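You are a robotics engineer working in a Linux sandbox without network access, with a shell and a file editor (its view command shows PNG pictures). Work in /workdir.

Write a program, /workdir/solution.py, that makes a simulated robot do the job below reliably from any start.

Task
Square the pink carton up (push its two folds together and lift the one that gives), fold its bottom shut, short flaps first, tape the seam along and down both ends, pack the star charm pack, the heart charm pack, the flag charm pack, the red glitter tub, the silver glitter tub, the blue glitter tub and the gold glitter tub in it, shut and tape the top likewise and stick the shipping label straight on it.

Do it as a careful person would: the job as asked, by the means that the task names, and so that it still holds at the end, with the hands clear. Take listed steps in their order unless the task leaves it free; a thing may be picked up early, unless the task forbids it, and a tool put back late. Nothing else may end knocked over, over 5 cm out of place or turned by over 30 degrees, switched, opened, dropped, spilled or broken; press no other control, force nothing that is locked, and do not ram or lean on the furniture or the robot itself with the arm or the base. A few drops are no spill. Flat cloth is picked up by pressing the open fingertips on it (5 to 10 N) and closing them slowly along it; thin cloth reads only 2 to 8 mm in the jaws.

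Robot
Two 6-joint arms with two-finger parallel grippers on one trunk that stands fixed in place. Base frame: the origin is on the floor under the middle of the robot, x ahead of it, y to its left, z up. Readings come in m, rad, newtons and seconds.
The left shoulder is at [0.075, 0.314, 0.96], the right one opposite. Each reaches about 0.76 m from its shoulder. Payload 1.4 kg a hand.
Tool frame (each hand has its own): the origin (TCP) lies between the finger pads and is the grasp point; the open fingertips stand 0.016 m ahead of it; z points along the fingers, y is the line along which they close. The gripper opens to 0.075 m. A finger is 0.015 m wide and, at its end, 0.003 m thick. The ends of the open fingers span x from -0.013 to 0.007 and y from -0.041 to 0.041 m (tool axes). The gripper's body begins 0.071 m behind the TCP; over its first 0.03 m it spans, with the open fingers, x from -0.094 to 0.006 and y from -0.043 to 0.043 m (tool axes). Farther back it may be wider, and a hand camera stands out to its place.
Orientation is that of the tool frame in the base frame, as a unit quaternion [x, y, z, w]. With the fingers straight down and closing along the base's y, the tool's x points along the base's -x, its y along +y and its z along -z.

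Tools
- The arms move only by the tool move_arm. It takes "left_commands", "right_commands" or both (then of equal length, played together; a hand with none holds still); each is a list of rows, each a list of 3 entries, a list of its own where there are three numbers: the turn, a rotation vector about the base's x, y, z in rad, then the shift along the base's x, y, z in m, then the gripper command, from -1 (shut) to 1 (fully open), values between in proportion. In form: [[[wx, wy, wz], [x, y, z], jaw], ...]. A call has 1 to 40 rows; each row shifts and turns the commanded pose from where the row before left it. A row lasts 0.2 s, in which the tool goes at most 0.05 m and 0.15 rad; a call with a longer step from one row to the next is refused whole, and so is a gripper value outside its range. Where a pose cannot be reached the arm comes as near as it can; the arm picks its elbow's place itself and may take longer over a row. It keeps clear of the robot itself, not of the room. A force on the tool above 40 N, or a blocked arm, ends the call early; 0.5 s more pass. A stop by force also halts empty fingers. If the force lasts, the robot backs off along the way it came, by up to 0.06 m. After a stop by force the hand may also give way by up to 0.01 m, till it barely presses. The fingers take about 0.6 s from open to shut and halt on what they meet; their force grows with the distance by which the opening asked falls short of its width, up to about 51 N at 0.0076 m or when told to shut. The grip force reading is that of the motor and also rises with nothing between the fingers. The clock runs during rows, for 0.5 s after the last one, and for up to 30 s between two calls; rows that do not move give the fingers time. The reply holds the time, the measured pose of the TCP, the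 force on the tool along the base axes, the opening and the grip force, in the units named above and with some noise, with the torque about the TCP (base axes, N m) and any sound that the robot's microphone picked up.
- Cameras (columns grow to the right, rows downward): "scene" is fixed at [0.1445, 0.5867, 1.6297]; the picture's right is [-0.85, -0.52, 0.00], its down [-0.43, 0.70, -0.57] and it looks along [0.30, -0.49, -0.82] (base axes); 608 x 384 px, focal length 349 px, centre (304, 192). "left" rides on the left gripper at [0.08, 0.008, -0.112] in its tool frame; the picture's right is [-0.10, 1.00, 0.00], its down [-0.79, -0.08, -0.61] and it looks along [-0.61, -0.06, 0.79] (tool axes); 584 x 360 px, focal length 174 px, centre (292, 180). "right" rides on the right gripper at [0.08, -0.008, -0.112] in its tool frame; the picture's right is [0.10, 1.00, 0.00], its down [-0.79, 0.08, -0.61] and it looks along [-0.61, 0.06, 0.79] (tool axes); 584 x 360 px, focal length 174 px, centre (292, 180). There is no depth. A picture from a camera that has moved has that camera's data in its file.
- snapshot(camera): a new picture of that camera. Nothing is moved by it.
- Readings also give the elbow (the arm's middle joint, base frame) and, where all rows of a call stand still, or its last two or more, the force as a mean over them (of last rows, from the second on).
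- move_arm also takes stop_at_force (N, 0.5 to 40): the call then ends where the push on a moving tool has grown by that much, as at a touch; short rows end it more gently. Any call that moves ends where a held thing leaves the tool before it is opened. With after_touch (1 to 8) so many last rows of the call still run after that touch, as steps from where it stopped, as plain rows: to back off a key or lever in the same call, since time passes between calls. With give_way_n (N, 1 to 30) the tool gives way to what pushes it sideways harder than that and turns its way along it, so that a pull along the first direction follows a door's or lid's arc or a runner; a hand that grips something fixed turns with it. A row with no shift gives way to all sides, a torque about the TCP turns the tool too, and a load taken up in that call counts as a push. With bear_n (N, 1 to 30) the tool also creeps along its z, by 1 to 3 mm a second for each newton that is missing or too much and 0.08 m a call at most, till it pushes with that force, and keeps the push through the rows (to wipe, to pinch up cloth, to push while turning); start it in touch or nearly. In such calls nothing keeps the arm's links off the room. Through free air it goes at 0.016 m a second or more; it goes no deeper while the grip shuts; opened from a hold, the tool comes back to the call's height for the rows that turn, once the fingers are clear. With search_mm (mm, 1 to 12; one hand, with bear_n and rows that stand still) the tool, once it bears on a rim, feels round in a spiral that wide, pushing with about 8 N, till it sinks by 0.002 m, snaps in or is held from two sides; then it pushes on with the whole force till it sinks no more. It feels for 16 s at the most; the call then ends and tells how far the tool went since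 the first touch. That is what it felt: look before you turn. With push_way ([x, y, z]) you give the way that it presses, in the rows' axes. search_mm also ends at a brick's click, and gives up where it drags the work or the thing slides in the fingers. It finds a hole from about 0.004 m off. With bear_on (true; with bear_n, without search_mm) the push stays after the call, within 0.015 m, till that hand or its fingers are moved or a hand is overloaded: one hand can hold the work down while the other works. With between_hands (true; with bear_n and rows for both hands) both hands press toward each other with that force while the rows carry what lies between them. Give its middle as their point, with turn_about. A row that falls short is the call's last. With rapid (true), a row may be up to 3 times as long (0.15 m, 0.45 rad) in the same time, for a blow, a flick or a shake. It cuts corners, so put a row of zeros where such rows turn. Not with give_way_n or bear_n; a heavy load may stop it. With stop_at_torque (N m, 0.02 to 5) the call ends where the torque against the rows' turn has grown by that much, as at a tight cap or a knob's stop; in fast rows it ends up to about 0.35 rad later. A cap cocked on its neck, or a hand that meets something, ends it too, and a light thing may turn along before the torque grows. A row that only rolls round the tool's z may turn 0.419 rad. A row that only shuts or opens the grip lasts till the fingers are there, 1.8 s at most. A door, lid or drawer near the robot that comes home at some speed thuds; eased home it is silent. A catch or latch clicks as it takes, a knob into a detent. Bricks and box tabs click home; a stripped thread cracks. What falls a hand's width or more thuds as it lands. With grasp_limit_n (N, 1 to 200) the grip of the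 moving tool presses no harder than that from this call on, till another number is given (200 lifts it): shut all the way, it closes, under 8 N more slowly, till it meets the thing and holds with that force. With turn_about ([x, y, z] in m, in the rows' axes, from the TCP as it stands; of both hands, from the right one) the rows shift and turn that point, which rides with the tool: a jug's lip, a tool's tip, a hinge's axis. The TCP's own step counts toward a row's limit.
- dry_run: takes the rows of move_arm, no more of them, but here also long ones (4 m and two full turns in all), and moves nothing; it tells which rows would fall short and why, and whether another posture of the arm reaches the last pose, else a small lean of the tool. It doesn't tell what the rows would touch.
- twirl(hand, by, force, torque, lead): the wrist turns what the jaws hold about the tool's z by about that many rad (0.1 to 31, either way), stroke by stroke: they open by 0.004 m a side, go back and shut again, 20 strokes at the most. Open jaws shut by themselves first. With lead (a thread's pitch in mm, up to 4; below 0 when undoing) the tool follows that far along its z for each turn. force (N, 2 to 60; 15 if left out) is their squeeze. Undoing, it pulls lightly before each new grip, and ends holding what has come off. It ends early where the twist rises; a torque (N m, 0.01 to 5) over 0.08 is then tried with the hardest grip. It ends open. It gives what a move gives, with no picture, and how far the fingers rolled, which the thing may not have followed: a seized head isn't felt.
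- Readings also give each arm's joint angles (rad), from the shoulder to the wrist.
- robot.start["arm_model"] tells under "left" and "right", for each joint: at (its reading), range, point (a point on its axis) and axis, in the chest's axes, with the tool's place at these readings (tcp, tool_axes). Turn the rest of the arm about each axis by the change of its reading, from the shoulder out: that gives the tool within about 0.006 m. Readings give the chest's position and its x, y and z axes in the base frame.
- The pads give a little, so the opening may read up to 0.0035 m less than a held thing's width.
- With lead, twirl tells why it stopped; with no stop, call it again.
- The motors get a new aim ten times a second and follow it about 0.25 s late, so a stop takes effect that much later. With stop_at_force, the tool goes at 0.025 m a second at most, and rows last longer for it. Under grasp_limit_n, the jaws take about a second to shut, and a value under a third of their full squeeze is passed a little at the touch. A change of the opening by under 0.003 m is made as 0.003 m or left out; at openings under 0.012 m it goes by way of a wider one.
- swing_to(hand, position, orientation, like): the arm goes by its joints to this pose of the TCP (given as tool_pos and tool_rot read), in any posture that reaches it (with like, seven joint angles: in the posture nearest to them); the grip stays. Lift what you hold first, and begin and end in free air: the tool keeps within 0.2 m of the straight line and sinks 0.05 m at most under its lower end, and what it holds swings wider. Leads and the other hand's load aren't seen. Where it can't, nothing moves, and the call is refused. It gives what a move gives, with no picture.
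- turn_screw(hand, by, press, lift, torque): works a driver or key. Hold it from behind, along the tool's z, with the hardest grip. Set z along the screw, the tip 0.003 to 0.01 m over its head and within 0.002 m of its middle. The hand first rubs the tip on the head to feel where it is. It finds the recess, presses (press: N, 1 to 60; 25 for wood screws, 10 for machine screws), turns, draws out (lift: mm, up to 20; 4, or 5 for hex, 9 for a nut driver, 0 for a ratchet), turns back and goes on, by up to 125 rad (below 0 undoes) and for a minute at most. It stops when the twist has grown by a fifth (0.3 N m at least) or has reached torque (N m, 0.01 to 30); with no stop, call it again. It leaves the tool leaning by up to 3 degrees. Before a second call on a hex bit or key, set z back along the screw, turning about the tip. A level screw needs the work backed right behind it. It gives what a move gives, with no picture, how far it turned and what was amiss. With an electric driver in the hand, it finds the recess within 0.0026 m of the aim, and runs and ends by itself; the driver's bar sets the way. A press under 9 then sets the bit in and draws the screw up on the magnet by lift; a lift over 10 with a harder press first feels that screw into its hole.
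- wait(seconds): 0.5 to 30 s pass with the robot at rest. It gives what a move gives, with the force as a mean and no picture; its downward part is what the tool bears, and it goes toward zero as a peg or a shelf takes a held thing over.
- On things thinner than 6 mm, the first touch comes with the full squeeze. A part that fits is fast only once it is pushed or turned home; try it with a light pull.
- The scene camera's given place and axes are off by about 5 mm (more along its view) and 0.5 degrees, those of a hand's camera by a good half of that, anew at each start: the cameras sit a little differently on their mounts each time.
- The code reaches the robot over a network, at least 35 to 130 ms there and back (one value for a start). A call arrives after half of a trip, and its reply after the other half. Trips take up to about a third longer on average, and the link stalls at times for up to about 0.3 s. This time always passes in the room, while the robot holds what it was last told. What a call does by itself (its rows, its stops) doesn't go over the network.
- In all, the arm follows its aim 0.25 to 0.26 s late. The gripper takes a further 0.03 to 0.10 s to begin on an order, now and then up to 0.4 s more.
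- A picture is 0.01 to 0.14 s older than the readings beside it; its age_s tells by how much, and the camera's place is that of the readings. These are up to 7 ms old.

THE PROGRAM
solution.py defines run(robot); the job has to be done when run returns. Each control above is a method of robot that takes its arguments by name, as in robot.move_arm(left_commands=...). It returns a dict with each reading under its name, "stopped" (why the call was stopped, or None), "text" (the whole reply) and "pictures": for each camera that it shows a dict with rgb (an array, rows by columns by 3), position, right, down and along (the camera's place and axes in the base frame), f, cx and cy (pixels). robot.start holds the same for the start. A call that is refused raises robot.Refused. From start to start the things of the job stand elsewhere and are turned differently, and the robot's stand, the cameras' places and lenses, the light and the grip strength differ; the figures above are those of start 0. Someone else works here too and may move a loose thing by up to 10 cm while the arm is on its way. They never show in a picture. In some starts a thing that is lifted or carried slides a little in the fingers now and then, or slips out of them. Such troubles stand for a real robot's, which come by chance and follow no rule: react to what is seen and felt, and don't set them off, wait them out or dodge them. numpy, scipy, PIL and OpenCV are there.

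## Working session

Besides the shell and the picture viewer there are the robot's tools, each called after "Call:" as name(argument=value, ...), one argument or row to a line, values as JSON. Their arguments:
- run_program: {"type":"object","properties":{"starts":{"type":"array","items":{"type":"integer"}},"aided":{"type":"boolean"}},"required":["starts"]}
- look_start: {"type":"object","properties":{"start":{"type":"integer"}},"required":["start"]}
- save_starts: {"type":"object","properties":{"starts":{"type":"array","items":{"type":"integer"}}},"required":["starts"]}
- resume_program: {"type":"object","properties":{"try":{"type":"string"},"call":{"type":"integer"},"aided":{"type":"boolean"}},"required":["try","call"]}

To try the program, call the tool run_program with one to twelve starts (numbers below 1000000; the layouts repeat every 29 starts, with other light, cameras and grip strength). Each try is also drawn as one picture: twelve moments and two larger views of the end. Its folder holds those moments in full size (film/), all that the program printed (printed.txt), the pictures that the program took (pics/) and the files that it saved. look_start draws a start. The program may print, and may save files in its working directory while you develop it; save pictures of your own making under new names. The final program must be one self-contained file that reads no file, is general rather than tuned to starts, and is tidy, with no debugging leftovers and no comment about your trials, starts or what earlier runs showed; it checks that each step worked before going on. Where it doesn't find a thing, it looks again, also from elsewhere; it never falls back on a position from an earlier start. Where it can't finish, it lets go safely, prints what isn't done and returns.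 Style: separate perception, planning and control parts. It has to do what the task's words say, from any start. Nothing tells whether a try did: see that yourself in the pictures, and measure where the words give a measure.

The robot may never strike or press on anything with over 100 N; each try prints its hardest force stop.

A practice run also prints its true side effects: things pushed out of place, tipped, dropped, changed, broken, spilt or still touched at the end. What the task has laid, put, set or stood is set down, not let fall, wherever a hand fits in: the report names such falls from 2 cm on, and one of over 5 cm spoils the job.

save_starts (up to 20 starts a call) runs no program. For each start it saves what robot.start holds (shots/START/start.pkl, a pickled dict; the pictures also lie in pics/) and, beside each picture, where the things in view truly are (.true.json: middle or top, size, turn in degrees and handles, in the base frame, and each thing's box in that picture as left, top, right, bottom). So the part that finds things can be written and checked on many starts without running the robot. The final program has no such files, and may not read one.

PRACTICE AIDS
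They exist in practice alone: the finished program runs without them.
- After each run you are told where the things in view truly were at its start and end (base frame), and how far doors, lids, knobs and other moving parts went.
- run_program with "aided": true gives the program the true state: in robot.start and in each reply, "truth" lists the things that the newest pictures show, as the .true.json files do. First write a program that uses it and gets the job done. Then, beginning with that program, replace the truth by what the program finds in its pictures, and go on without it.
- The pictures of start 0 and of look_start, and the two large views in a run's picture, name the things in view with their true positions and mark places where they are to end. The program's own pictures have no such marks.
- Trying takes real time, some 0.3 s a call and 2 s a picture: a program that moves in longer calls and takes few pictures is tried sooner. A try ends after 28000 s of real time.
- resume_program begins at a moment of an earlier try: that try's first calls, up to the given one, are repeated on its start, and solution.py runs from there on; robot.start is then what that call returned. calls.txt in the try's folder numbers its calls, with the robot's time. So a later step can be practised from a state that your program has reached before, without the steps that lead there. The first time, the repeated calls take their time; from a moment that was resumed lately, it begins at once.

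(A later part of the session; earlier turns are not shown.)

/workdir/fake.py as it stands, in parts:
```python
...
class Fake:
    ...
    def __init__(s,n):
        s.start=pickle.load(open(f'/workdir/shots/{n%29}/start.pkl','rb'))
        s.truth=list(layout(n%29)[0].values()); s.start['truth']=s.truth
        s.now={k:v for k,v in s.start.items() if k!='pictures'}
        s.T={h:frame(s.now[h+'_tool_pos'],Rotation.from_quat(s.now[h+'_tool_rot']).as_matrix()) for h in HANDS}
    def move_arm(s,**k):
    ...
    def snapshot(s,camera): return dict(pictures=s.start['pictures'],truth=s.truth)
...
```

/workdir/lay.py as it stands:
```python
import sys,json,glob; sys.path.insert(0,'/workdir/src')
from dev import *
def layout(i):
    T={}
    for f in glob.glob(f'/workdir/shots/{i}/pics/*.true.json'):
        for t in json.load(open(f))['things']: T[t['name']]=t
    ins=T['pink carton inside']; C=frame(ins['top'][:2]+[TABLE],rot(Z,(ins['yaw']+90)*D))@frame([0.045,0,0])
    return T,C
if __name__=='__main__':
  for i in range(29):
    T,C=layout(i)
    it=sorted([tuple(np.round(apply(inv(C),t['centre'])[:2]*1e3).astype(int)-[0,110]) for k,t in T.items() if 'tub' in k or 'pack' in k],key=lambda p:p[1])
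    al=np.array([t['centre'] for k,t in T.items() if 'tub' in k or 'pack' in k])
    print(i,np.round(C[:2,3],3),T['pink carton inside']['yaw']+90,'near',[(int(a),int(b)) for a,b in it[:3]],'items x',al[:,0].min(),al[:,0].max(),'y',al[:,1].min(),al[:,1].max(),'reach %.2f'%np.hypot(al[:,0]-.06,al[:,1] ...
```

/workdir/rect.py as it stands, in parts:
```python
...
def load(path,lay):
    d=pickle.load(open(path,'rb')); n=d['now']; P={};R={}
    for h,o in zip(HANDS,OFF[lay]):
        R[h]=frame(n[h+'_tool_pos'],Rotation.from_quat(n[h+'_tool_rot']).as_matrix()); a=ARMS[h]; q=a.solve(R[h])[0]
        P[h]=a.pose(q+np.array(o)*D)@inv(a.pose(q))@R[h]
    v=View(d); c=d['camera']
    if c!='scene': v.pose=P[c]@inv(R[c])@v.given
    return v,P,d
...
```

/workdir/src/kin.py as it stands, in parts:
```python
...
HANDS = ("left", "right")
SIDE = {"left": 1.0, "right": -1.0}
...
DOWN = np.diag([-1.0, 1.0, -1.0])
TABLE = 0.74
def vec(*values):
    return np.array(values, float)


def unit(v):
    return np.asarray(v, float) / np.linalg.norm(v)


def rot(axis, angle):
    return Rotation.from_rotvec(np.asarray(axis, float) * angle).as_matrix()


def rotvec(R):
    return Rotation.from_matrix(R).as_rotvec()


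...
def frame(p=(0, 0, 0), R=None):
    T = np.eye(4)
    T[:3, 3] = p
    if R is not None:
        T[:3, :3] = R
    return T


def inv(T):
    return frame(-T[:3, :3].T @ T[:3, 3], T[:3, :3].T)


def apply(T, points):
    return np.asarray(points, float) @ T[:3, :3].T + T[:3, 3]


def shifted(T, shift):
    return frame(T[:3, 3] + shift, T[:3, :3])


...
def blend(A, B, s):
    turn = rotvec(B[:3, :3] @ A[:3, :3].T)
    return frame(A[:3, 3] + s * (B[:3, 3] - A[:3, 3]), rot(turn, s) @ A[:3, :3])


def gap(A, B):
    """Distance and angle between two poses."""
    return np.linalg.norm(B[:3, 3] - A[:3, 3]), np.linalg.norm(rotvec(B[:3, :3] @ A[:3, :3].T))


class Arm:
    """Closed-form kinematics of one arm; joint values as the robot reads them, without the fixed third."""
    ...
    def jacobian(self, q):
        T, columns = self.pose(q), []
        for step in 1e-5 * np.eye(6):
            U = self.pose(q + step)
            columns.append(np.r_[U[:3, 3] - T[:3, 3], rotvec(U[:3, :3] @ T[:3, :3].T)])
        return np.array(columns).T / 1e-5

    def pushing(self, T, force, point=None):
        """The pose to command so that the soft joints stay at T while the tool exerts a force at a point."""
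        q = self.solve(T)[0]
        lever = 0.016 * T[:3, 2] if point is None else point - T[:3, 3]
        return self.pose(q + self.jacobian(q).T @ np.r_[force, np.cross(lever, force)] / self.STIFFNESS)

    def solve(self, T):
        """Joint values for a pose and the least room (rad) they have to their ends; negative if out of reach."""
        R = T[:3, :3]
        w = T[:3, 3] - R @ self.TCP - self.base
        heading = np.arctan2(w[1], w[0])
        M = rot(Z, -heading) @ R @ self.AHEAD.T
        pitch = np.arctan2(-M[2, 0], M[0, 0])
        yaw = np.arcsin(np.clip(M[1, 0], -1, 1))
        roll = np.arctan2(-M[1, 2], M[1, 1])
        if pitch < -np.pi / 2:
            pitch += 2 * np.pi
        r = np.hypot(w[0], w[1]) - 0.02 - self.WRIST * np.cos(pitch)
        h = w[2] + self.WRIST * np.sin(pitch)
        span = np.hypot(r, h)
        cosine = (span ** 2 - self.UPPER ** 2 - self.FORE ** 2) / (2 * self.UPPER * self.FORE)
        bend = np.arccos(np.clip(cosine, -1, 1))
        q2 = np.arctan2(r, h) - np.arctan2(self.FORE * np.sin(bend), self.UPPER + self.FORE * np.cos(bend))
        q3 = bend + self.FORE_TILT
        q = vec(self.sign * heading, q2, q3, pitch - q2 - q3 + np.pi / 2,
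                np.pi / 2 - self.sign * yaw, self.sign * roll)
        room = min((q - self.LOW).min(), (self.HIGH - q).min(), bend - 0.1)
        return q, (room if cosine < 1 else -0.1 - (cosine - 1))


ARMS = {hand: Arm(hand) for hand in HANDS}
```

```bash
cd /workdir && python3 - <<'E'
s=open('src/kin.py').read()
a=s.index('    def pushing('); b=s.index('    def solve(')
s=s[:a]+s[b:]
open('src/kin.py','w').write(s)
E
cat > src/ctl.py <<'E'
from kin import *

TIP = vec(0.0, 0.0, 0.016)
NO_PUSH = np.zeros(3)


class Hand:
    """What one hand is told to do: its true pose, its jaw and the force it is to exert."""

    def __init__(self, name):
        self.name, self.arm = name, ARMS[name]
        self.offset = np.zeros(6)
        self.point, self.weight, self.balance = TIP, 0.0, TIP
        self.aim = self.sent = self.jaw = None
        self.push = NO_PUSH

    def true(self, read):
        q = self.arm.solve(read)[0]
        return self.arm.pose(q + self.offset) @ inv(self.arm.pose(q)) @ read

    def command(self, T, push):
        """The pose to send so that the soft, offset joints come to T while bearing the load and the push."""
        q = self.arm.solve(T)[0]
        change = -self.offset
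        if self.weight or push.any():
            R = T[:3, :3]
            torque = np.cross(R @ self.point, push) + np.cross(R @ self.balance, self.weight * Z)
            change = change + self.arm.jacobian(q).T @ np.r_[push + self.weight * Z, torque] / Arm.STIFFNESS
        return self.arm.pose(q + change) @ inv(self.arm.pose(q)) @ T

    def room(self, T, push=NO_PUSH):
        return min(self.arm.solve(T)[1] + 0.05, self.arm.solve(self.command(T, push))[1])


class Rig:
    """The two arms, moved by absolute poses."""

    def __init__(self, robot):
        self.robot = robot
        self.now = robot.start
        self.hands = {name: Hand(name) for name in HANDS}
        for name, hand in self.hands.items():
            hand.aim = hand.sent = self.read_pose(name)
            hand.jaw = jaw_for(self.width(name))

    def read_pose(self, name):
        return frame(self.now[name + "_tool_pos"], Rotation.from_quat(self.now[name + "_tool_rot"]).as_matrix())

    def pose(self, name):
        return self.hands[name].true(self.read_pose(name))

    def aim(self, name):
        return self.hands[name].aim

    def set_offsets(self, name, offset):
        hand = self.hands[name]
        hand.offset = offset
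        hand.aim = hand.true(hand.sent)

    def joints(self, name):
        return np.delete(np.array(self.now[name + "_joint angles"], float), 2)

    def width(self, name):
        return self.now[name + "_width"]

    def force(self, name):
        return np.array(self.now.get(name + "_mean force", self.now[name + "_contact_force"]), float)

    def states(self, name, legs):
        """The (pose, jaw, push) after each leg; a leg is a pose, a jaw value, a push or a tuple of these."""
        hand = self.hands[name]
        states = [(hand.aim, hand.jaw, hand.push)]
        for leg in legs if isinstance(legs, list) else [legs]:
            parts = {np.ndim(part): part for part in (leg if isinstance(leg, tuple) else [leg])}
            pose, jaw, push = states[-1]
            states.append((parts.get(2, pose), parts.get(0, jaw), parts.get(1, NO_PUSH if 2 in parts else push)))
        return states

    def rows(self, plans, speed, turn):
        """Rows (sent pose, jaw, aim, push) for plans with equally many legs, which the hands run in step."""
        rows = {name: [] for name in plans}
        sent = {name: self.hands[name].sent for name in plans}
        for index in range(1, len(next(iter(plans.values())))):
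            count, extra = 1, {}
            for name, states in plans.items():
                hand, (A, _, a), (B, _, b) = self.hands[name], states[index - 1], states[index]
                extra[name] = inv(hand.command(A, a)) @ sent[name]
                fine = [sent[name]] + [hand.command(blend(A, B, s), a + s * (b - a)) for s in (1 / 3, 2 / 3, 1)]
                distance, angle = 3 * np.max(list(map(gap, fine, fine[1:])), 0)
                count = max(count, distance / 0.046, angle / 0.138, *(vec(*gap(A, B)) / vec(speed, turn) / 0.2))
            count = int(np.ceil(count - 1e-6))
            for name, states in plans.items():
                (A, _, a), (B, jaw, b) = states[index - 1], states[index]
                for s in np.arange(1, count + 1) / count:
                    T, push = blend(A, B, s), a + s * (b - a)
                    sent[name] = self.hands[name].command(T, push) @ blend(extra[name], np.eye(4), s)
                    rows[name].append((sent[name], jaw, T, push))
        return rows

    def move(self, speed=0.23, turn=0.69, hold=0, **arguments):
        """Runs the legs given for "left" and "right"; False if the robot ended them early."""
        plans = {name: self.states(name, arguments.pop(name)) for name in HANDS if name in arguments}
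        if len({len(states) for states in plans.values()}) == 1:
            rows = self.rows(plans, speed, turn)
        else:
            rows = {name: self.rows({name: states}, speed, turn)[name] for name, states in plans.items()}
        count = max(map(len, rows.values())) + hold
        return self.play({name: r + r[-1:] * (count - len(r)) for name, r in rows.items()}, **arguments)

    def play(self, rows, **options):
        for first in range(0, len(next(iter(rows.values()))), 40):
            commands = {}
            for name in rows:
                hand, commands[name + "_commands"] = self.hands[name], []
                for sent, hand.jaw, hand.aim, hand.push in rows[name][first:first + 40]:
                    distance, angle = gap(hand.sent, sent)
                    sent = blend(hand.sent, sent, 1 / max(1, distance / 0.0499, angle / 0.1499))
                    commands[name + "_commands"].append([rotvec(sent[:3, :3] @ hand.sent[:3, :3].T).tolist(),
                                                         (sent[:3, 3] - hand.sent[:3, 3]).tolist(), float(hand.jaw)])
                    hand.sent = sent
            self.now = self.robot.move_arm(**commands, **options)
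            if self.now["stopped"] or any("out of reach" in key for key in self.now):
                for name in rows:
                    hand = self.hands[name]
                    hand.sent, hand.aim, hand.push = self.read_pose(name), self.pose(name), NO_PUSH
                return False
        return True

    def sweep(self, name, goal, start=None):
        """Poses from the commanded one to a goal along a straight line in joint space."""
        arm = ARMS[name]
        start = self.aim(name) if start is None else start
        a, b = arm.solve(start)[0], arm.solve(goal)[0]
        fine = [arm.pose(a + (b - a) * s) for s in np.linspace(0, 1, 13)]
        steps = max(1, int(np.ceil(12 * max(max(d / 0.041, r / 0.123) for d, r in map(gap, fine, fine[1:])))))
        return [arm.pose(a + (b - a) * (i + 1) / steps) for i in range(steps - 1)] + [goal]

    def wait(self, seconds):
        self.now = self.robot.wait(seconds=seconds)

    def look(self, camera):
        self.shot = self.robot.snapshot(camera=camera)
        return self.shot["pictures"][camera]


def jaw_for(opening):
    return float(np.clip(opening / 0.0375 - 1, -1, 1))
E
cat > src/dev.py <<'E'
import pickle, time, os
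from ctl import *
np.set_printoptions(precision=4, suppress=True, linewidth=200)
D=np.pi/180
OFF={10:([-0.45,1.9,-1.9,2.7,-0.55,0.45],[0.1,0.55,-1.05,0.9,0.8,-2.8]),6:([-0.8,2.9,-2.15,3.2,-0.6,1.2],[-1.0,1.6,-2.4,3.0,-2.9,-0.8])}
TRACE=[]
def startno(): return int(os.getcwd().split('start')[-1].split('_')[0])
class Dev(Rig):
    n=0
    def __init__(self, robot):
        super().__init__(robot)
        self.truth={}; self.note(robot.start); self.resumed=None
        k=startno()%29
        if k in OFF:
            for h,o in zip(HANDS,OFF[k]): self.set_offsets(h,np.array(o)*D)
        if robot.start['time']>0.5:
            import glob
            for f in sorted(glob.glob(f'/workdir/runs/*_start{startno()}*/trace.pkl')):
                for r in pickle.load(open(f,'rb')):
                    if 'hands' in r and abs(r['t']-robot.start['time'])<0.35 and all(np.linalg.norm(r[h]['read'][:3,3]-self.read_pose(h)[:3,3])<0.002 for h in HANDS): self.resumed=r
            if self.resumed: self.hands=self.resumed['hands']; self.truth={**self.resumed['known'],**self.truth}; self.memo=self.resumed['memo']
            print('resumed',bool(self.resumed))
        if not self.resumed: self.memo={}
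    def note(self, reply):
        for t in reply.get('truth') or []: self.truth[t['name']]=t
    def look(self, camera, tag=''):
        p=super().look(camera); self.note(self.shot); Dev.n+=1
        d=dict(p); d.update(camera=camera,tag=tag,truth=self.shot.get('truth'),now={k:v for k,v in self.now.items() if k not in('pictures','truth','text')})
        pickle.dump(d,open(f's{Dev.n:03d}_{camera}_{tag}.pkl','wb'))
        self.now=dict(self.now,truth=self.shot.get('truth'))
        return p
    def play(self,rows,**o):
        for h,r in rows.items():
            for sent,*_ in r:
                q,room=ARMS[h].solve(sent)
                if room<0: print('UNREACHABLE',h,sent[:3,3].round(3),q.round(2),round(room,2)); break
        ok=super().play(rows,**o); self.note(self.now)
        if not ok: print('STOP',self.now['stopped'],[(k[:12],v[:90]) for k,v in self.now.items() if 'out of reach' in k])
        ex={k:v for k,v in self.now.items() if not k.startswith(('left','right','chest','time','text','truth','pictures','stopped'))}
        if ex: print('    ',str(ex)[:200])
        import copy
        TRACE.append(dict(t=self.now['time'],ok=ok,hands=copy.deepcopy(self.hands),known=dict(self.truth),memo=copy.deepcopy(self.memo),**{h:dict(read=self.read_pose(h),T=self.pose(h),F=self.force(h),w=self.width(h)) for h in HANDS}))
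        return ok
    def st(self):
        o=[]
        for t in self.now.get('truth') or []:
            k=t['name']
            if k=='pink carton': o.append(f"C{t['centre']} y{t['yaw']:.0f} t{t['tilt']}")
            elif 'carton' in k and 'now' in t and abs(t['now'])>0.7: o.append(''.join(w[0] for w in k.split()[2:])+f"={t['now']:.0f}")
        return ' '.join(sorted(o))
    def log(self,tag,hands=HANDS):
        s=f"[{self.now['time']:.1f}] {tag:6s}"
        I=lambda v:','.join(str(int(round(x))) for x in v)
        for h in hands:
            P=self.pose(h);A=self.aim(h)
            s+=f" {h[0]}({I(P[:3,3]*1e3)}) e({I((P[:3,3]-A[:3,3])*1e3)}) F({I(self.force(h))})"
        print(s,'|',self.st(),flush=True)
    def tell(self, word='carton'):
        for t in self.now.get('truth') or []:
            if word in t['name']: print('   T',t['name'].replace('pink carton',''),{k:v for k,v in t.items() if k in('centre','top','now','yaw','tilt')})
def tool(p,yaw=0,pitch=0,roll=0,spin=0):
    return frame(p,rot(Z,yaw*D)@rot(Y,-pitch*D)@rot(X,roll*D)@DOWN@rot(Z,spin*D))
def tip(p,at=(0,0),**k):
    return tool(p,**k)@frame([-at[0],-at[1],-0.016])
def eye(at,d,hand='left',**k):
    T=tool([0,0,0],**k); s=SIDE[hand]
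    return shifted(T,np.asarray(at)-apply(T,vec(0.08,0.008*s,-0.112)+d*vec(-np.sin(15*D),0,np.cos(15*D))))
def pad():
    pickle.dump(TRACE,open('trace.pkl','wb'))
    print(' '*2600+'.')
ROLLER=vec(.1435,-.0525,0)
def gunpose(B,s,z,th):
    R=B[:3,:3]@rot(Y,th*D)@rot(X,90*D)
    return frame(apply(B,[s,0,z])-R@ROLLER,R)
def take_gun(g,gam=15,at=-0.058):
    t=g.truth.get('blue tape gun') or dict(centre=[0.444,-0.576,0.769],yaw=10)
    G=frame(t['centre'],rot(Z,t['yaw']*D)); GT=tool([at,-.017,-.008],pitch=gam); T=G@GT
    g.move(right=[(shifted(T,[0,0,0.07]),1)]); g.move(right=T,speed=0.1,hold=1); g.move(right=-1,hold=4)
    GT=inv(G)@g.pose('right'); GT[1,3]=-0.017
    h=g.hands['right']; h.weight=3.6; h.balance=apply(inv(GT),[0.03,0,0]); h.point=apply(inv(GT),ROLLER)
    g.memo['GT']=GT; g.memo['G']=G
    g.move(right=shifted(T,[0,0,0.14]),speed=0.15)
    return GT
E
cat > src/exp.py <<'E'
from dev import *
def flat_frame(g):
    ins=g.truth['pink carton inside']; yaw=(ins['yaw']+90)
    return frame(ins['top'][:2]+[TABLE],rot(Z,yaw*D))@frame([0.045,0,0])
def square(g,xl=-0.02,top=145):
    C=flat_frame(g); ey=C[:3,1]; W=0.05
    L=lambda y,z: C@tip([xl,y,z],at=(0.007,-0.003),yaw=15,pitch=20,roll=-38)
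    def R(y,z,roll=35,yaw=12,pitch=25): return C@tip([xl,y,z],at=(-0.008,-W/2),yaw=yaw,pitch=pitch,roll=roll)
    g.move(left=g.sweep('left',L(0.122,0.07))+[-1],right=g.sweep('right',R(-0.274,0.09))+[jaw_for(W)]); g.look('right'); g.log('above')
    g.move(left=[L(0.12,0.02),L(0.12,-0.008)],right=[R(-0.274,0.025),R(-0.274,-0.003)],speed=0.1,hold=1); g.log('down')
    dl=(g.pose('left')-L(0.12,0.0037))[:3,3]; dr=(g.pose('right')-R(-0.274,0.008))[:3,3]; print(dl,dr)
    Lp=shifted(L(0.12,0.0037),dl)
    g.move(left=(Lp,-8*Z),right=[shifted(R(-0.25,0.008),Z*dr[2])],speed=0.05)
    g.move(left=(Lp,-8*Z-8*ey),right=(shifted(R(-0.25,0.008),Z*dr[2]),8*ey),speed=0.05,hold=1); g.log('touch')
    Lp=g.pose('left'); Rp=g.pose('right'); fold=apply(inv(C)@Rp,[-0.008,-W/2,0.016])[1:]; print('fold',fold)
    hinge=fold+0.152*vec(np.cos(2*D),-np.sin(2*D))
    def at(a):
        c=hinge+0.152*vec(-np.cos(a*D),np.sin(a*D)); k=np.clip((a-25)/50,0,1)
        roll=np.interp(a,[20,60,90,145],[35,45,45,20]); r=roll*D
        z=vec(np.sin(r),-np.cos(r)); y=vec(np.cos(r),np.sin(r))
        depth=k*W/2/np.tan(max(a,90)/2*D); side=np.interp(a,[60,90],[0,W/2])
        p=c+depth*z-side*y
        diag=unit(hinge+[0.22,0]-c); F=np.interp(a,[12,30,60,100,110],[20,10,4,4,6])
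        d=vec(0,*diag) if a<=100 else unit(vec(0,0.3,-1))
        return R(*p,roll=roll,yaw=12*(1-k),pitch=25-10*k),C[:3,:3]@d*F
    g.move(left=(Lp,-10*Z-20*ey),right=at(2),speed=0.05); g.log('push')
    for seg in ((7,12),(20,30),(45,60),(75,90),(100,)):
        g.move(left=[(Lp,-8*Z-ey*np.dot(at(a)[1],ey)) for a in seg],right=[at(a) for a in seg],speed=0.1); g.log('a%d'%seg[-1])
    g.look('scene')
    g.move(right=at(108)); g.log('a108')
    g.move(left=[shifted(Lp,ey*0.012+0.012*Z),shifted(Lp,ey*0.09+0.08*Z)]); g.log('free'); g.look('left')
    for seg in ((120,130),(top,)):
        g.move(right=[at(a) for a in seg],speed=0.1); g.log('a%d'%seg[-1])
    g.look('scene')
    g.move(right=[at(120),at(100)[0],shifted(at(90)[0],0.03*Z-0.03*ey)],speed=0.15); g.log('rel')
    g.wait(2); g.look('left'); g.log('rest'); g.tell()
E
cat > solution.py <<'E'
import sys; sys.path.insert(0,'/workdir/src')
from exp import *
def run(robot):
    g=Dev(robot); square(g); pad()
E
timeout 60 python3 fake.py 6
```

```text
6 time 25 0 warnings
```

```bash
cd /workdir; ls; wc -l src/*.py; cat solution.py
```

```text
calib.pkl
calib.py
calib2.py
calib3.py
corr.pkl
fake.py
lay.py
mont.py
pics
pr.sh
rect.py
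runs
shots
solution.py
src
start0
up.py
v
vk.py
  147 src/ctl.py
   83 src/dev.py
   36 src/exp.py
  131 src/kin.py
  144 src/vis.py
  541 total
import sys; sys.path.insert(0,'/workdir/src')
from exp import *
def run(robot):
    g=Dev(robot); square(g); pad()
```

```bash
cd /workdir; cat src/kin.py src/ctl.py
```

```text
import numpy as np
from scipy.spatial.transform import Rotation

HANDS = ("left", "right")
SIDE = {"left": 1.0, "right": -1.0}
X, Y, Z = np.eye(3)
DOWN = np.diag([-1.0, 1.0, -1.0])
TABLE = 0.74


def vec(*values):
    return np.array(values, float)


def unit(v):
    return np.asarray(v, float) / np.linalg.norm(v)


def rot(axis, angle):
    return Rotation.from_rotvec(np.asarray(axis, float) * angle).as_matrix()


def rotvec(R):
    return Rotation.from_matrix(R).as_rotvec()


def wrap(angle, period=2 * np.pi):
    return (angle + period / 2) % period - period / 2


def frame(p=(0, 0, 0), R=None):
    T = np.eye(4)
    T[:3, 3] = p
    if R is not None:
        T[:3, :3] = R
    return T


def inv(T):
    return frame(-T[:3, :3].T @ T[:3, 3], T[:3, :3].T)


def apply(T, points):
    return np.asarray(points, float) @ T[:3, :3].T + T[:3, 3]


def shifted(T, shift):
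    return frame(T[:3, 3] + shift, T[:3, :3])


def axes(z, x=None, y=None):
    """The orientation with its z exactly and its x or y as nearly as given."""
    z = unit(z)
    if x is None:
        x = np.cross(y, z)
    x = unit(np.asarray(x, float) - np.dot(x, z) * z)
    return np.column_stack([x, np.cross(z, x), z])


def blend(A, B, s):
    turn = rotvec(B[:3, :3] @ A[:3, :3].T)
    return frame(A[:3, 3] + s * (B[:3, 3] - A[:3, 3]), rot(turn, s) @ A[:3, :3])


def gap(A, B):
    """Distance and angle between two poses."""
    return np.linalg.norm(B[:3, 3] - A[:3, 3]), np.linalg.norm(rotvec(B[:3, :3] @ A[:3, :3].T))


class Arm:
    """Closed-form kinematics of one arm; joint values as the robot reads them, without the fixed third."""

    LOW = vec(-2.583, -1.536, 0.035, -1.536, 0.035, -2.059)
    HIGH = vec(3.019, 2.059, 3.054, 1.536, 3.107, 2.059)
    UPPER, FORE, FORE_TILT = 0.264, np.hypot(0.245, 0.06), np.arctan2(0.06, 0.245)
    WRIST, TCP = 0.074, vec(0.044, 0.0, 0.1663)
    STIFFNESS = vec(320, 320, 320, 16, 14, 10.5)
    AHEAD = np.array([[0.0, 0, 1], [0, 1, 0], [-1, 0, 0]])

    def __init__(self, hand):
        self.sign = -SIDE[hand]
        self.base = vec(0.06, 0.3 * SIDE[hand], 0.96)

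    def links(self, q):
        """Shoulder, elbow, wrist pitch and wrist centre points, and the tool's pose."""
        R = rot(Z, self.sign * q[0])
        shoulder = self.base + R @ (0.02 * X)
        R = R @ rot(Y, q[1])
        elbow = shoulder + R @ (self.UPPER * Z)
        R = R @ rot(Y, q[2] - np.pi / 2)
        pitch = elbow + R @ vec(0.245, 0, 0.06)
        R = R @ rot(Y, q[3])
        centre = pitch + R @ (self.WRIST * X)
        R = R @ rot(Z, -self.sign * (q[4] - np.pi / 2)) @ rot(X, self.sign * q[5]) @ self.AHEAD
        return shoulder, elbow, pitch, centre, frame(centre + R @ self.TCP, R)

    def pose(self, q):
        return self.links(q)[-1]

    def jacobian(self, q):
        T, columns = self.pose(q), []
        for step in 1e-5 * np.eye(6):
            U = self.pose(q + step)
            columns.append(np.r_[U[:3, 3] - T[:3, 3], rotvec(U[:3, :3] @ T[:3, :3].T)])
        return np.array(columns).T / 1e-5

    def solve(self, T):
        """Joint values for a pose and the least room (rad) they have to their ends; negative if out of reach."""
        R = T[:3, :3]
        w = T[:3, 3] - R @ self.TCP - self.base
        heading = np.arctan2(w[1], w[0])
        M = rot(Z, -heading) @ R @ self.AHEAD.T
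        pitch = np.arctan2(-M[2, 0], M[0, 0])
        yaw = np.arcsin(np.clip(M[1, 0], -1, 1))
        roll = np.arctan2(-M[1, 2], M[1, 1])
        if pitch < -np.pi / 2:
            pitch += 2 * np.pi
        r = np.hypot(w[0], w[1]) - 0.02 - self.WRIST * np.cos(pitch)
        h = w[2] + self.WRIST * np.sin(pitch)
        span = np.hypot(r, h)
        cosine = (span ** 2 - self.UPPER ** 2 - self.FORE ** 2) / (2 * self.UPPER * self.FORE)
        bend = np.arccos(np.clip(cosine, -1, 1))
        q2 = np.arctan2(r, h) - np.arctan2(self.FORE * np.sin(bend), self.UPPER + self.FORE * np.cos(bend))
        q3 = bend + self.FORE_TILT
        q = vec(self.sign * heading, q2, q3, pitch - q2 - q3 + np.pi / 2,
                np.pi / 2 - self.sign * yaw, self.sign * roll)
        room = min((q - self.LOW).min(), (self.HIGH - q).min(), bend - 0.1)
        return q, (room if cosine < 1 else -0.1 - (cosine - 1))


ARMS = {hand: Arm(hand) for hand in HANDS}
from kin import *

TIP = vec(0.0, 0.0, 0.016)
NO_PUSH = np.zeros(3)


class Hand:
    """What one hand is told to do: its true pose, its jaw and the force it is to exert."""

    def __init__(self, name):
        self.name, self.arm = name, ARMS[name]
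        self.offset = np.zeros(6)
        self.point, self.weight, self.balance = TIP, 0.0, TIP
        self.aim = self.sent = self.jaw = None
        self.push = NO_PUSH

    def true(self, read):
        q = self.arm.solve(read)[0]
        return self.arm.pose(q + self.offset) @ inv(self.arm.pose(q)) @ read

    def command(self, T, push):
        """The pose to send so that the soft, offset joints come to T while bearing the load and the push."""
        q = self.arm.solve(T)[0]
        change = -self.offset
        if self.weight or push.any():
            R = T[:3, :3]
            torque = np.cross(R @ self.point, push) + np.cross(R @ self.balance, self.weight * Z)
            change = change + self.arm.jacobian(q).T @ np.r_[push + self.weight * Z, torque] / Arm.STIFFNESS
        return self.arm.pose(q + change) @ inv(self.arm.pose(q)) @ T

    def room(self, T, push=NO_PUSH):
        return min(self.arm.solve(T)[1] + 0.05, self.arm.solve(self.command(T, push))[1])


class Rig:
    """The two arms, moved by absolute poses."""

    def __init__(self, robot):
        self.robot = robot
        self.now = robot.start
        self.hands = {name: Hand(name) for name in HANDS}
        for name, hand in self.hands.items():
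            hand.aim = hand.sent = self.read_pose(name)
            hand.jaw = jaw_for(self.width(name))

    def read_pose(self, name):
        return frame(self.now[name + "_tool_pos"], Rotation.from_quat(self.now[name + "_tool_rot"]).as_matrix())

    def pose(self, name):
        return self.hands[name].true(self.read_pose(name))

    def aim(self, name):
        return self.hands[name].aim

    def set_offsets(self, name, offset):
        hand = self.hands[name]
        hand.offset = offset
        hand.aim = hand.true(hand.sent)

    def joints(self, name):
        return np.delete(np.array(self.now[name + "_joint angles"], float), 2)

    def width(self, name):
        return self.now[name + "_width"]

    def force(self, name):
        return np.array(self.now.get(name + "_mean force", self.now[name + "_contact_force"]), float)

    def states(self, name, legs):
        """The (pose, jaw, push) after each leg; a leg is a pose, a jaw value, a push or a tuple of these."""
        hand = self.hands[name]
        states = [(hand.aim, hand.jaw, hand.push)]
        for leg in legs if isinstance(legs, list) else [legs]:
            parts = {np.ndim(part): part for part in (leg if isinstance(leg, tuple) else [leg])}
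            pose, jaw, push = states[-1]
            states.append((parts.get(2, pose), parts.get(0, jaw), parts.get(1, NO_PUSH if 2 in parts else push)))
        return states

    def rows(self, plans, speed, turn):
        """Rows (sent pose, jaw, aim, push) for plans with equally many legs, which the hands run in step."""
        rows = {name: [] for name in plans}
        sent = {name: self.hands[name].sent for name in plans}
        for index in range(1, len(next(iter(plans.values())))):
            count, extra = 1, {}
            for name, states in plans.items():
                hand, (A, _, a), (B, _, b) = self.hands[name], states[index - 1], states[index]
                extra[name] = inv(hand.command(A, a)) @ sent[name]
                fine = [sent[name]] + [hand.command(blend(A, B, s), a + s * (b - a)) for s in (1 / 3, 2 / 3, 1)]
                distance, angle = 3 * np.max(list(map(gap, fine, fine[1:])), 0)
                count = max(count, distance / 0.046, angle / 0.138, *(vec(*gap(A, B)) / vec(speed, turn) / 0.2))
            count = int(np.ceil(count - 1e-6))
            for name, states in plans.items():
                (A, _, a), (B, jaw, b) = states[index - 1], states[index]
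                for s in np.arange(1, count + 1) / count:
                    T, push = blend(A, B, s), a + s * (b - a)
                    sent[name] = self.hands[name].command(T, push) @ blend(extra[name], np.eye(4), s)
                    rows[name].append((sent[name], jaw, T, push))
        return rows

    def move(self, speed=0.23, turn=0.69, hold=0, **arguments):
        """Runs the legs given for "left" and "right"; False if the robot ended them early."""
        plans = {name: self.states(name, arguments.pop(name)) for name in HANDS if name in arguments}
        if len({len(states) for states in plans.values()}) == 1:
            rows = self.rows(plans, speed, turn)
        else:
            rows = {name: self.rows({name: states}, speed, turn)[name] for name, states in plans.items()}
        count = max(map(len, rows.values())) + hold
        return self.play({name: r + r[-1:] * (count - len(r)) for name, r in rows.items()}, **arguments)

    def play(self, rows, **options):
        for first in range(0, len(next(iter(rows.values()))), 40):
            commands = {}
            for name in rows:
                hand, commands[name + "_commands"] = self.hands[name], []
                for sent, hand.jaw, hand.aim, hand.push in rows[name][first:first + 40]:
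                    distance, angle = gap(hand.sent, sent)
                    sent = blend(hand.sent, sent, 1 / max(1, distance / 0.0499, angle / 0.1499))
                    commands[name + "_commands"].append([rotvec(sent[:3, :3] @ hand.sent[:3, :3].T).tolist(),
                                                         (sent[:3, 3] - hand.sent[:3, 3]).tolist(), float(hand.jaw)])
                    hand.sent = sent
            self.now = self.robot.move_arm(**commands, **options)
            if self.now["stopped"] or any("out of reach" in key for key in self.now):
                for name in rows:
                    hand = self.hands[name]
                    hand.sent, hand.aim, hand.push = self.read_pose(name), self.pose(name), NO_PUSH
                return False
        return True

    def sweep(self, name, goal, start=None):
        """Poses from the commanded one to a goal along a straight line in joint space."""
        arm = ARMS[name]
        start = self.aim(name) if start is None else start
        a, b = arm.solve(start)[0], arm.solve(goal)[0]
        fine = [arm.pose(a + (b - a) * s) for s in np.linspace(0, 1, 13)]
        steps = max(1, int(np.ceil(12 * max(max(d / 0.041, r / 0.123) for d, r in map(gap, fine, fine[1:])))))
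        return [arm.pose(a + (b - a) * (i + 1) / steps) for i in range(steps - 1)] + [goal]

    def wait(self, seconds):
        self.now = self.robot.wait(seconds=seconds)

    def look(self, camera):
        self.shot = self.robot.snapshot(camera=camera)
        return self.shot["pictures"][camera]


def jaw_for(opening):
    return float(np.clip(opening / 0.0375 - 1, -1, 1))
```

```bash
cd /workdir; cat src/dev.py src/exp.py; cat fake.py; cat pr.sh
```

```text
import pickle, time, os
from ctl import *
np.set_printoptions(precision=4, suppress=True, linewidth=200)
D=np.pi/180
OFF={10:([-0.45,1.9,-1.9,2.7,-0.55,0.45],[0.1,0.55,-1.05,0.9,0.8,-2.8]),6:([-0.8,2.9,-2.15,3.2,-0.6,1.2],[-1.0,1.6,-2.4,3.0,-2.9,-0.8])}
TRACE=[]
def startno(): return int(os.getcwd().split('start')[-1].split('_')[0])
class Dev(Rig):
    n=0
    def __init__(self, robot):
        super().__init__(robot)
        self.truth={}; self.note(robot.start); self.resumed=None
        k=startno()%29
        if k in OFF:
            for h,o in zip(HANDS,OFF[k]): self.set_offsets(h,np.array(o)*D)
        if robot.start['time']>0.5:
            import glob
            for f in sorted(glob.glob(f'/workdir/runs/*_start{startno()}*/trace.pkl')):
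                for r in pickle.load(open(f,'rb')):
                    if 'hands' in r and abs(r['t']-robot.start['time'])<0.35 and all(np.linalg.norm(r[h]['read'][:3,3]-self.read_pose(h)[:3,3])<0.002 for h in HANDS): self.resumed=r
            if self.resumed: self.hands=self.resumed['hands']; self.truth={**self.resumed['known'],**self.truth}; self.memo=self.resumed['memo']
            print('resumed',bool(self.resumed))
        if not self.resumed: self.memo={}
    def note(self, reply):
        for t in reply.get('truth') or []: self.truth[t['name']]=t
    def look(self, camera, tag=''):
        p=super().look(camera); self.note(self.shot); Dev.n+=1
        d=dict(p); d.update(camera=camera,tag=tag,truth=self.shot.get('truth'),now={k:v for k,v in self.now.items() if k not in('pictures','truth','text')})
        pickle.dump(d,open(f's{Dev.n:03d}_{camera}_{tag}.pkl','wb'))
        self.now=dict(self.now,truth=self.shot.get('truth'))
        return p
    def play(self,rows,**o):
        for h,r in rows.items():
            for sent,*_ in r:
                q,room=ARMS[h].solve(sent)
                if room<0: print('UNREACHABLE',h,sent[:3,3].round(3),q.round(2),round(room,2)); break
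        ok=super().play(rows,**o); self.note(self.now)
        if not ok: print('STOP',self.now['stopped'],[(k[:12],v[:90]) for k,v in self.now.items() if 'out of reach' in k])
        ex={k:v for k,v in self.now.items() if not k.startswith(('left','right','chest','time','text','truth','pictures','stopped'))}
        if ex: print('    ',str(ex)[:200])
        import copy
        TRACE.append(dict(t=self.now['time'],ok=ok,hands=copy.deepcopy(self.hands),known=dict(self.truth),memo=copy.deepcopy(self.memo),**{h:dict(read=self.read_pose(h),T=self.pose(h),F=self.force(h),w=self.width(h)) for h in HANDS}))
        return ok
    def st(self):
        o=[]
        for t in self.now.get('truth') or []:
            k=t['name']
            if k=='pink carton': o.append(f"C{t['centre']} y{t['yaw']:.0f} t{t['tilt']}")
            elif 'carton' in k and 'now' in t and abs(t['now'])>0.7: o.append(''.join(w[0] for w in k.split()[2:])+f"={t['now']:.0f}")
        return ' '.join(sorted(o))
    def log(self,tag,hands=HANDS):
        s=f"[{self.now['time']:.1f}] {tag:6s}"
        I=lambda v:','.join(str(int(round(x))) for x in v)
        for h in hands:
            P=self.pose(h);A=self.aim(h)
            s+=f" {h[0]}({I(P[:3,3]*1e3)}) e({I((P[:3,3]-A[:3,3])*1e3)}) F({I(self.force(h))})"
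        print(s,'|',self.st(),flush=True)
    def tell(self, word='carton'):
        for t in self.now.get('truth') or []:
            if word in t['name']: print('   T',t['name'].replace('pink carton',''),{k:v for k,v in t.items() if k in('centre','top','now','yaw','tilt')})
def tool(p,yaw=0,pitch=0,roll=0,spin=0):
    return frame(p,rot(Z,yaw*D)@rot(Y,-pitch*D)@rot(X,roll*D)@DOWN@rot(Z,spin*D))
def tip(p,at=(0,0),**k):
    return tool(p,**k)@frame([-at[0],-at[1],-0.016])
def eye(at,d,hand='left',**k):
    T=tool([0,0,0],**k); s=SIDE[hand]
    return shifted(T,np.asarray(at)-apply(T,vec(0.08,0.008*s,-0.112)+d*vec(-np.sin(15*D),0,np.cos(15*D))))
def pad():
    pickle.dump(TRACE,open('trace.pkl','wb'))
    print(' '*2600+'.')
ROLLER=vec(.1435,-.0525,0)
def gunpose(B,s,z,th):
    R=B[:3,:3]@rot(Y,th*D)@rot(X,90*D)
    return frame(apply(B,[s,0,z])-R@ROLLER,R)
def take_gun(g,gam=15,at=-0.058):
    t=g.truth.get('blue tape gun') or dict(centre=[0.444,-0.576,0.769],yaw=10)
    G=frame(t['centre'],rot(Z,t['yaw']*D)); GT=tool([at,-.017,-.008],pitch=gam); T=G@GT
    g.move(right=[(shifted(T,[0,0,0.07]),1)]); g.move(right=T,speed=0.1,hold=1); g.move(right=-1,hold=4)
    GT=inv(G)@g.pose('right'); GT[1,3]=-0.017
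    h=g.hands['right']; h.weight=3.6; h.balance=apply(inv(GT),[0.03,0,0]); h.point=apply(inv(GT),ROLLER)
    g.memo['GT']=GT; g.memo['G']=G
    g.move(right=shifted(T,[0,0,0.14]),speed=0.15)
    return GT
from dev import *
def flat_frame(g):
    ins=g.truth['pink carton inside']; yaw=(ins['yaw']+90)
    return frame(ins['top'][:2]+[TABLE],rot(Z,yaw*D))@frame([0.045,0,0])
def square(g,xl=-0.02,top=145):
    C=flat_frame(g); ey=C[:3,1]; W=0.05
    L=lambda y,z: C@tip([xl,y,z],at=(0.007,-0.003),yaw=15,pitch=20,roll=-38)
    def R(y,z,roll=35,yaw=12,pitch=25): return C@tip([xl,y,z],at=(-0.008,-W/2),yaw=yaw,pitch=pitch,roll=roll)
    g.move(left=g.sweep('left',L(0.122,0.07))+[-1],right=g.sweep('right',R(-0.274,0.09))+[jaw_for(W)]); g.look('right'); g.log('above')
    g.move(left=[L(0.12,0.02),L(0.12,-0.008)],right=[R(-0.274,0.025),R(-0.274,-0.003)],speed=0.1,hold=1); g.log('down')
    dl=(g.pose('left')-L(0.12,0.0037))[:3,3]; dr=(g.pose('right')-R(-0.274,0.008))[:3,3]; print(dl,dr)
    Lp=shifted(L(0.12,0.0037),dl)
    g.move(left=(Lp,-8*Z),right=[shifted(R(-0.25,0.008),Z*dr[2])],speed=0.05)
    g.move(left=(Lp,-8*Z-8*ey),right=(shifted(R(-0.25,0.008),Z*dr[2]),8*ey),speed=0.05,hold=1); g.log('touch')
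    Lp=g.pose('left'); Rp=g.pose('right'); fold=apply(inv(C)@Rp,[-0.008,-W/2,0.016])[1:]; print('fold',fold)
    hinge=fold+0.152*vec(np.cos(2*D),-np.sin(2*D))
    def at(a):
        c=hinge+0.152*vec(-np.cos(a*D),np.sin(a*D)); k=np.clip((a-25)/50,0,1)
        roll=np.interp(a,[20,60,90,145],[35,45,45,20]); r=roll*D
        z=vec(np.sin(r),-np.cos(r)); y=vec(np.cos(r),np.sin(r))
        depth=k*W/2/np.tan(max(a,90)/2*D); side=np.interp(a,[60,90],[0,W/2])
        p=c+depth*z-side*y
        diag=unit(hinge+[0.22,0]-c); F=np.interp(a,[12,30,60,100,110],[20,10,4,4,6])
        d=vec(0,*diag) if a<=100 else unit(vec(0,0.3,-1))
        return R(*p,roll=roll,yaw=12*(1-k),pitch=25-10*k),C[:3,:3]@d*F
    g.move(left=(Lp,-10*Z-20*ey),right=at(2),speed=0.05); g.log('push')
    for seg in ((7,12),(20,30),(45,60),(75,90),(100,)):
        g.move(left=[(Lp,-8*Z-ey*np.dot(at(a)[1],ey)) for a in seg],right=[at(a) for a in seg],speed=0.1); g.log('a%d'%seg[-1])
    g.look('scene')
    g.move(right=at(108)); g.log('a108')
    g.move(left=[shifted(Lp,ey*0.012+0.012*Z),shifted(Lp,ey*0.09+0.08*Z)]); g.log('free'); g.look('left')
    for seg in ((120,130),(top,)):
        g.move(right=[at(a) for a in seg],speed=0.1); g.log('a%d'%seg[-1])
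    g.look('scene')
    g.move(right=[at(120),at(100)[0],shifted(at(90)[0],0.03*Z-0.03*ey)],speed=0.15); g.log('rel')
    g.wait(2); g.look('left'); g.log('rest'); g.tell()
"""kinematic dry run: python3 fake.py START  (prints only warnings)"""
import sys,os,pickle,io,contextlib,importlib.util
sys.path.insert(0,'/workdir/src'); sys.path.insert(0,'/workdir')
from kin import *
from lay import layout
class Fake:
    class Refused(Exception): pass
    def __init__(s,n):
        s.start=pickle.load(open(f'/workdir/shots/{n%29}/start.pkl','rb'))
        s.truth=list(layout(n%29)[0].values()); s.start['truth']=s.truth
        s.now={k:v for k,v in s.start.items() if k!='pictures'}
        s.T={h:frame(s.now[h+'_tool_pos'],Rotation.from_quat(s.now[h+'_tool_rot']).as_matrix()) for h in HANDS}
    def move_arm(s,**k):
        n=0
        for h in HANDS:
            rows=k.get(h+'_commands') or []; n=max(n,len(rows))
            for w,d,j in rows:
                assert np.linalg.norm(d)<=0.05*(3 if k.get('rapid') else 1) and np.linalg.norm(w)<=0.15*(3 if k.get('rapid') else 1),(w,d)
                s.T[h]=frame(s.T[h][:3,3]+d,rot(w,1)@s.T[h][:3,:3]); s.now[h+'_width']=(j+1)*0.0375
            s.now[h+'_tool_pos']=s.T[h][:3,3].tolist(); s.now[h+'_tool_rot']=Rotation.from_matrix(s.T[h][:3,:3]).as_quat().tolist()
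            s.now[h+'_joint angles']=np.insert(ARMS[h].solve(s.T[h])[0],2,0).tolist()
        s.now['time']+=0.2*n+0.6; s.now['stopped']=None
        return dict(s.now)
    def wait(s,seconds): s.now['time']+=seconds; return dict(s.now)
    def snapshot(s,camera): return dict(pictures=s.start['pictures'],truth=s.truth)
for n in map(int,sys.argv[1:]):
    d=f'/tmp/fake/x_start{n}'; os.makedirs(d,exist_ok=True); os.chdir(d)
    sp=importlib.util.spec_from_file_location('sol','/workdir/solution.py'); m=importlib.util.module_from_spec(sp); sp.loader.exec_module(m)
    out=io.StringIO(); r=Fake(n)
    try:
        with contextlib.redirect_stdout(out): m.run(r)
    finally:
        L=out.getvalue().splitlines(); bad=[(l[:110],next((x[:22] for x in L[i:] if x.startswith('[')),'')) for i,l in enumerate(L) if l.startswith(('UNREACH','WARN'))]
        print(n,'time %.0f'%r.now['time'],len(bad),'warnings'); [print('  ',*b) for b in bad[:6]]
#!/bin/bash
n=${1:-$(ls runs | tail -1 | cut -d_ -f1)}
for d in runs/${n}_*; do echo "## $d"; grep -v '^====' $d/printed.txt | cut -c1-${2:-220}; done
```

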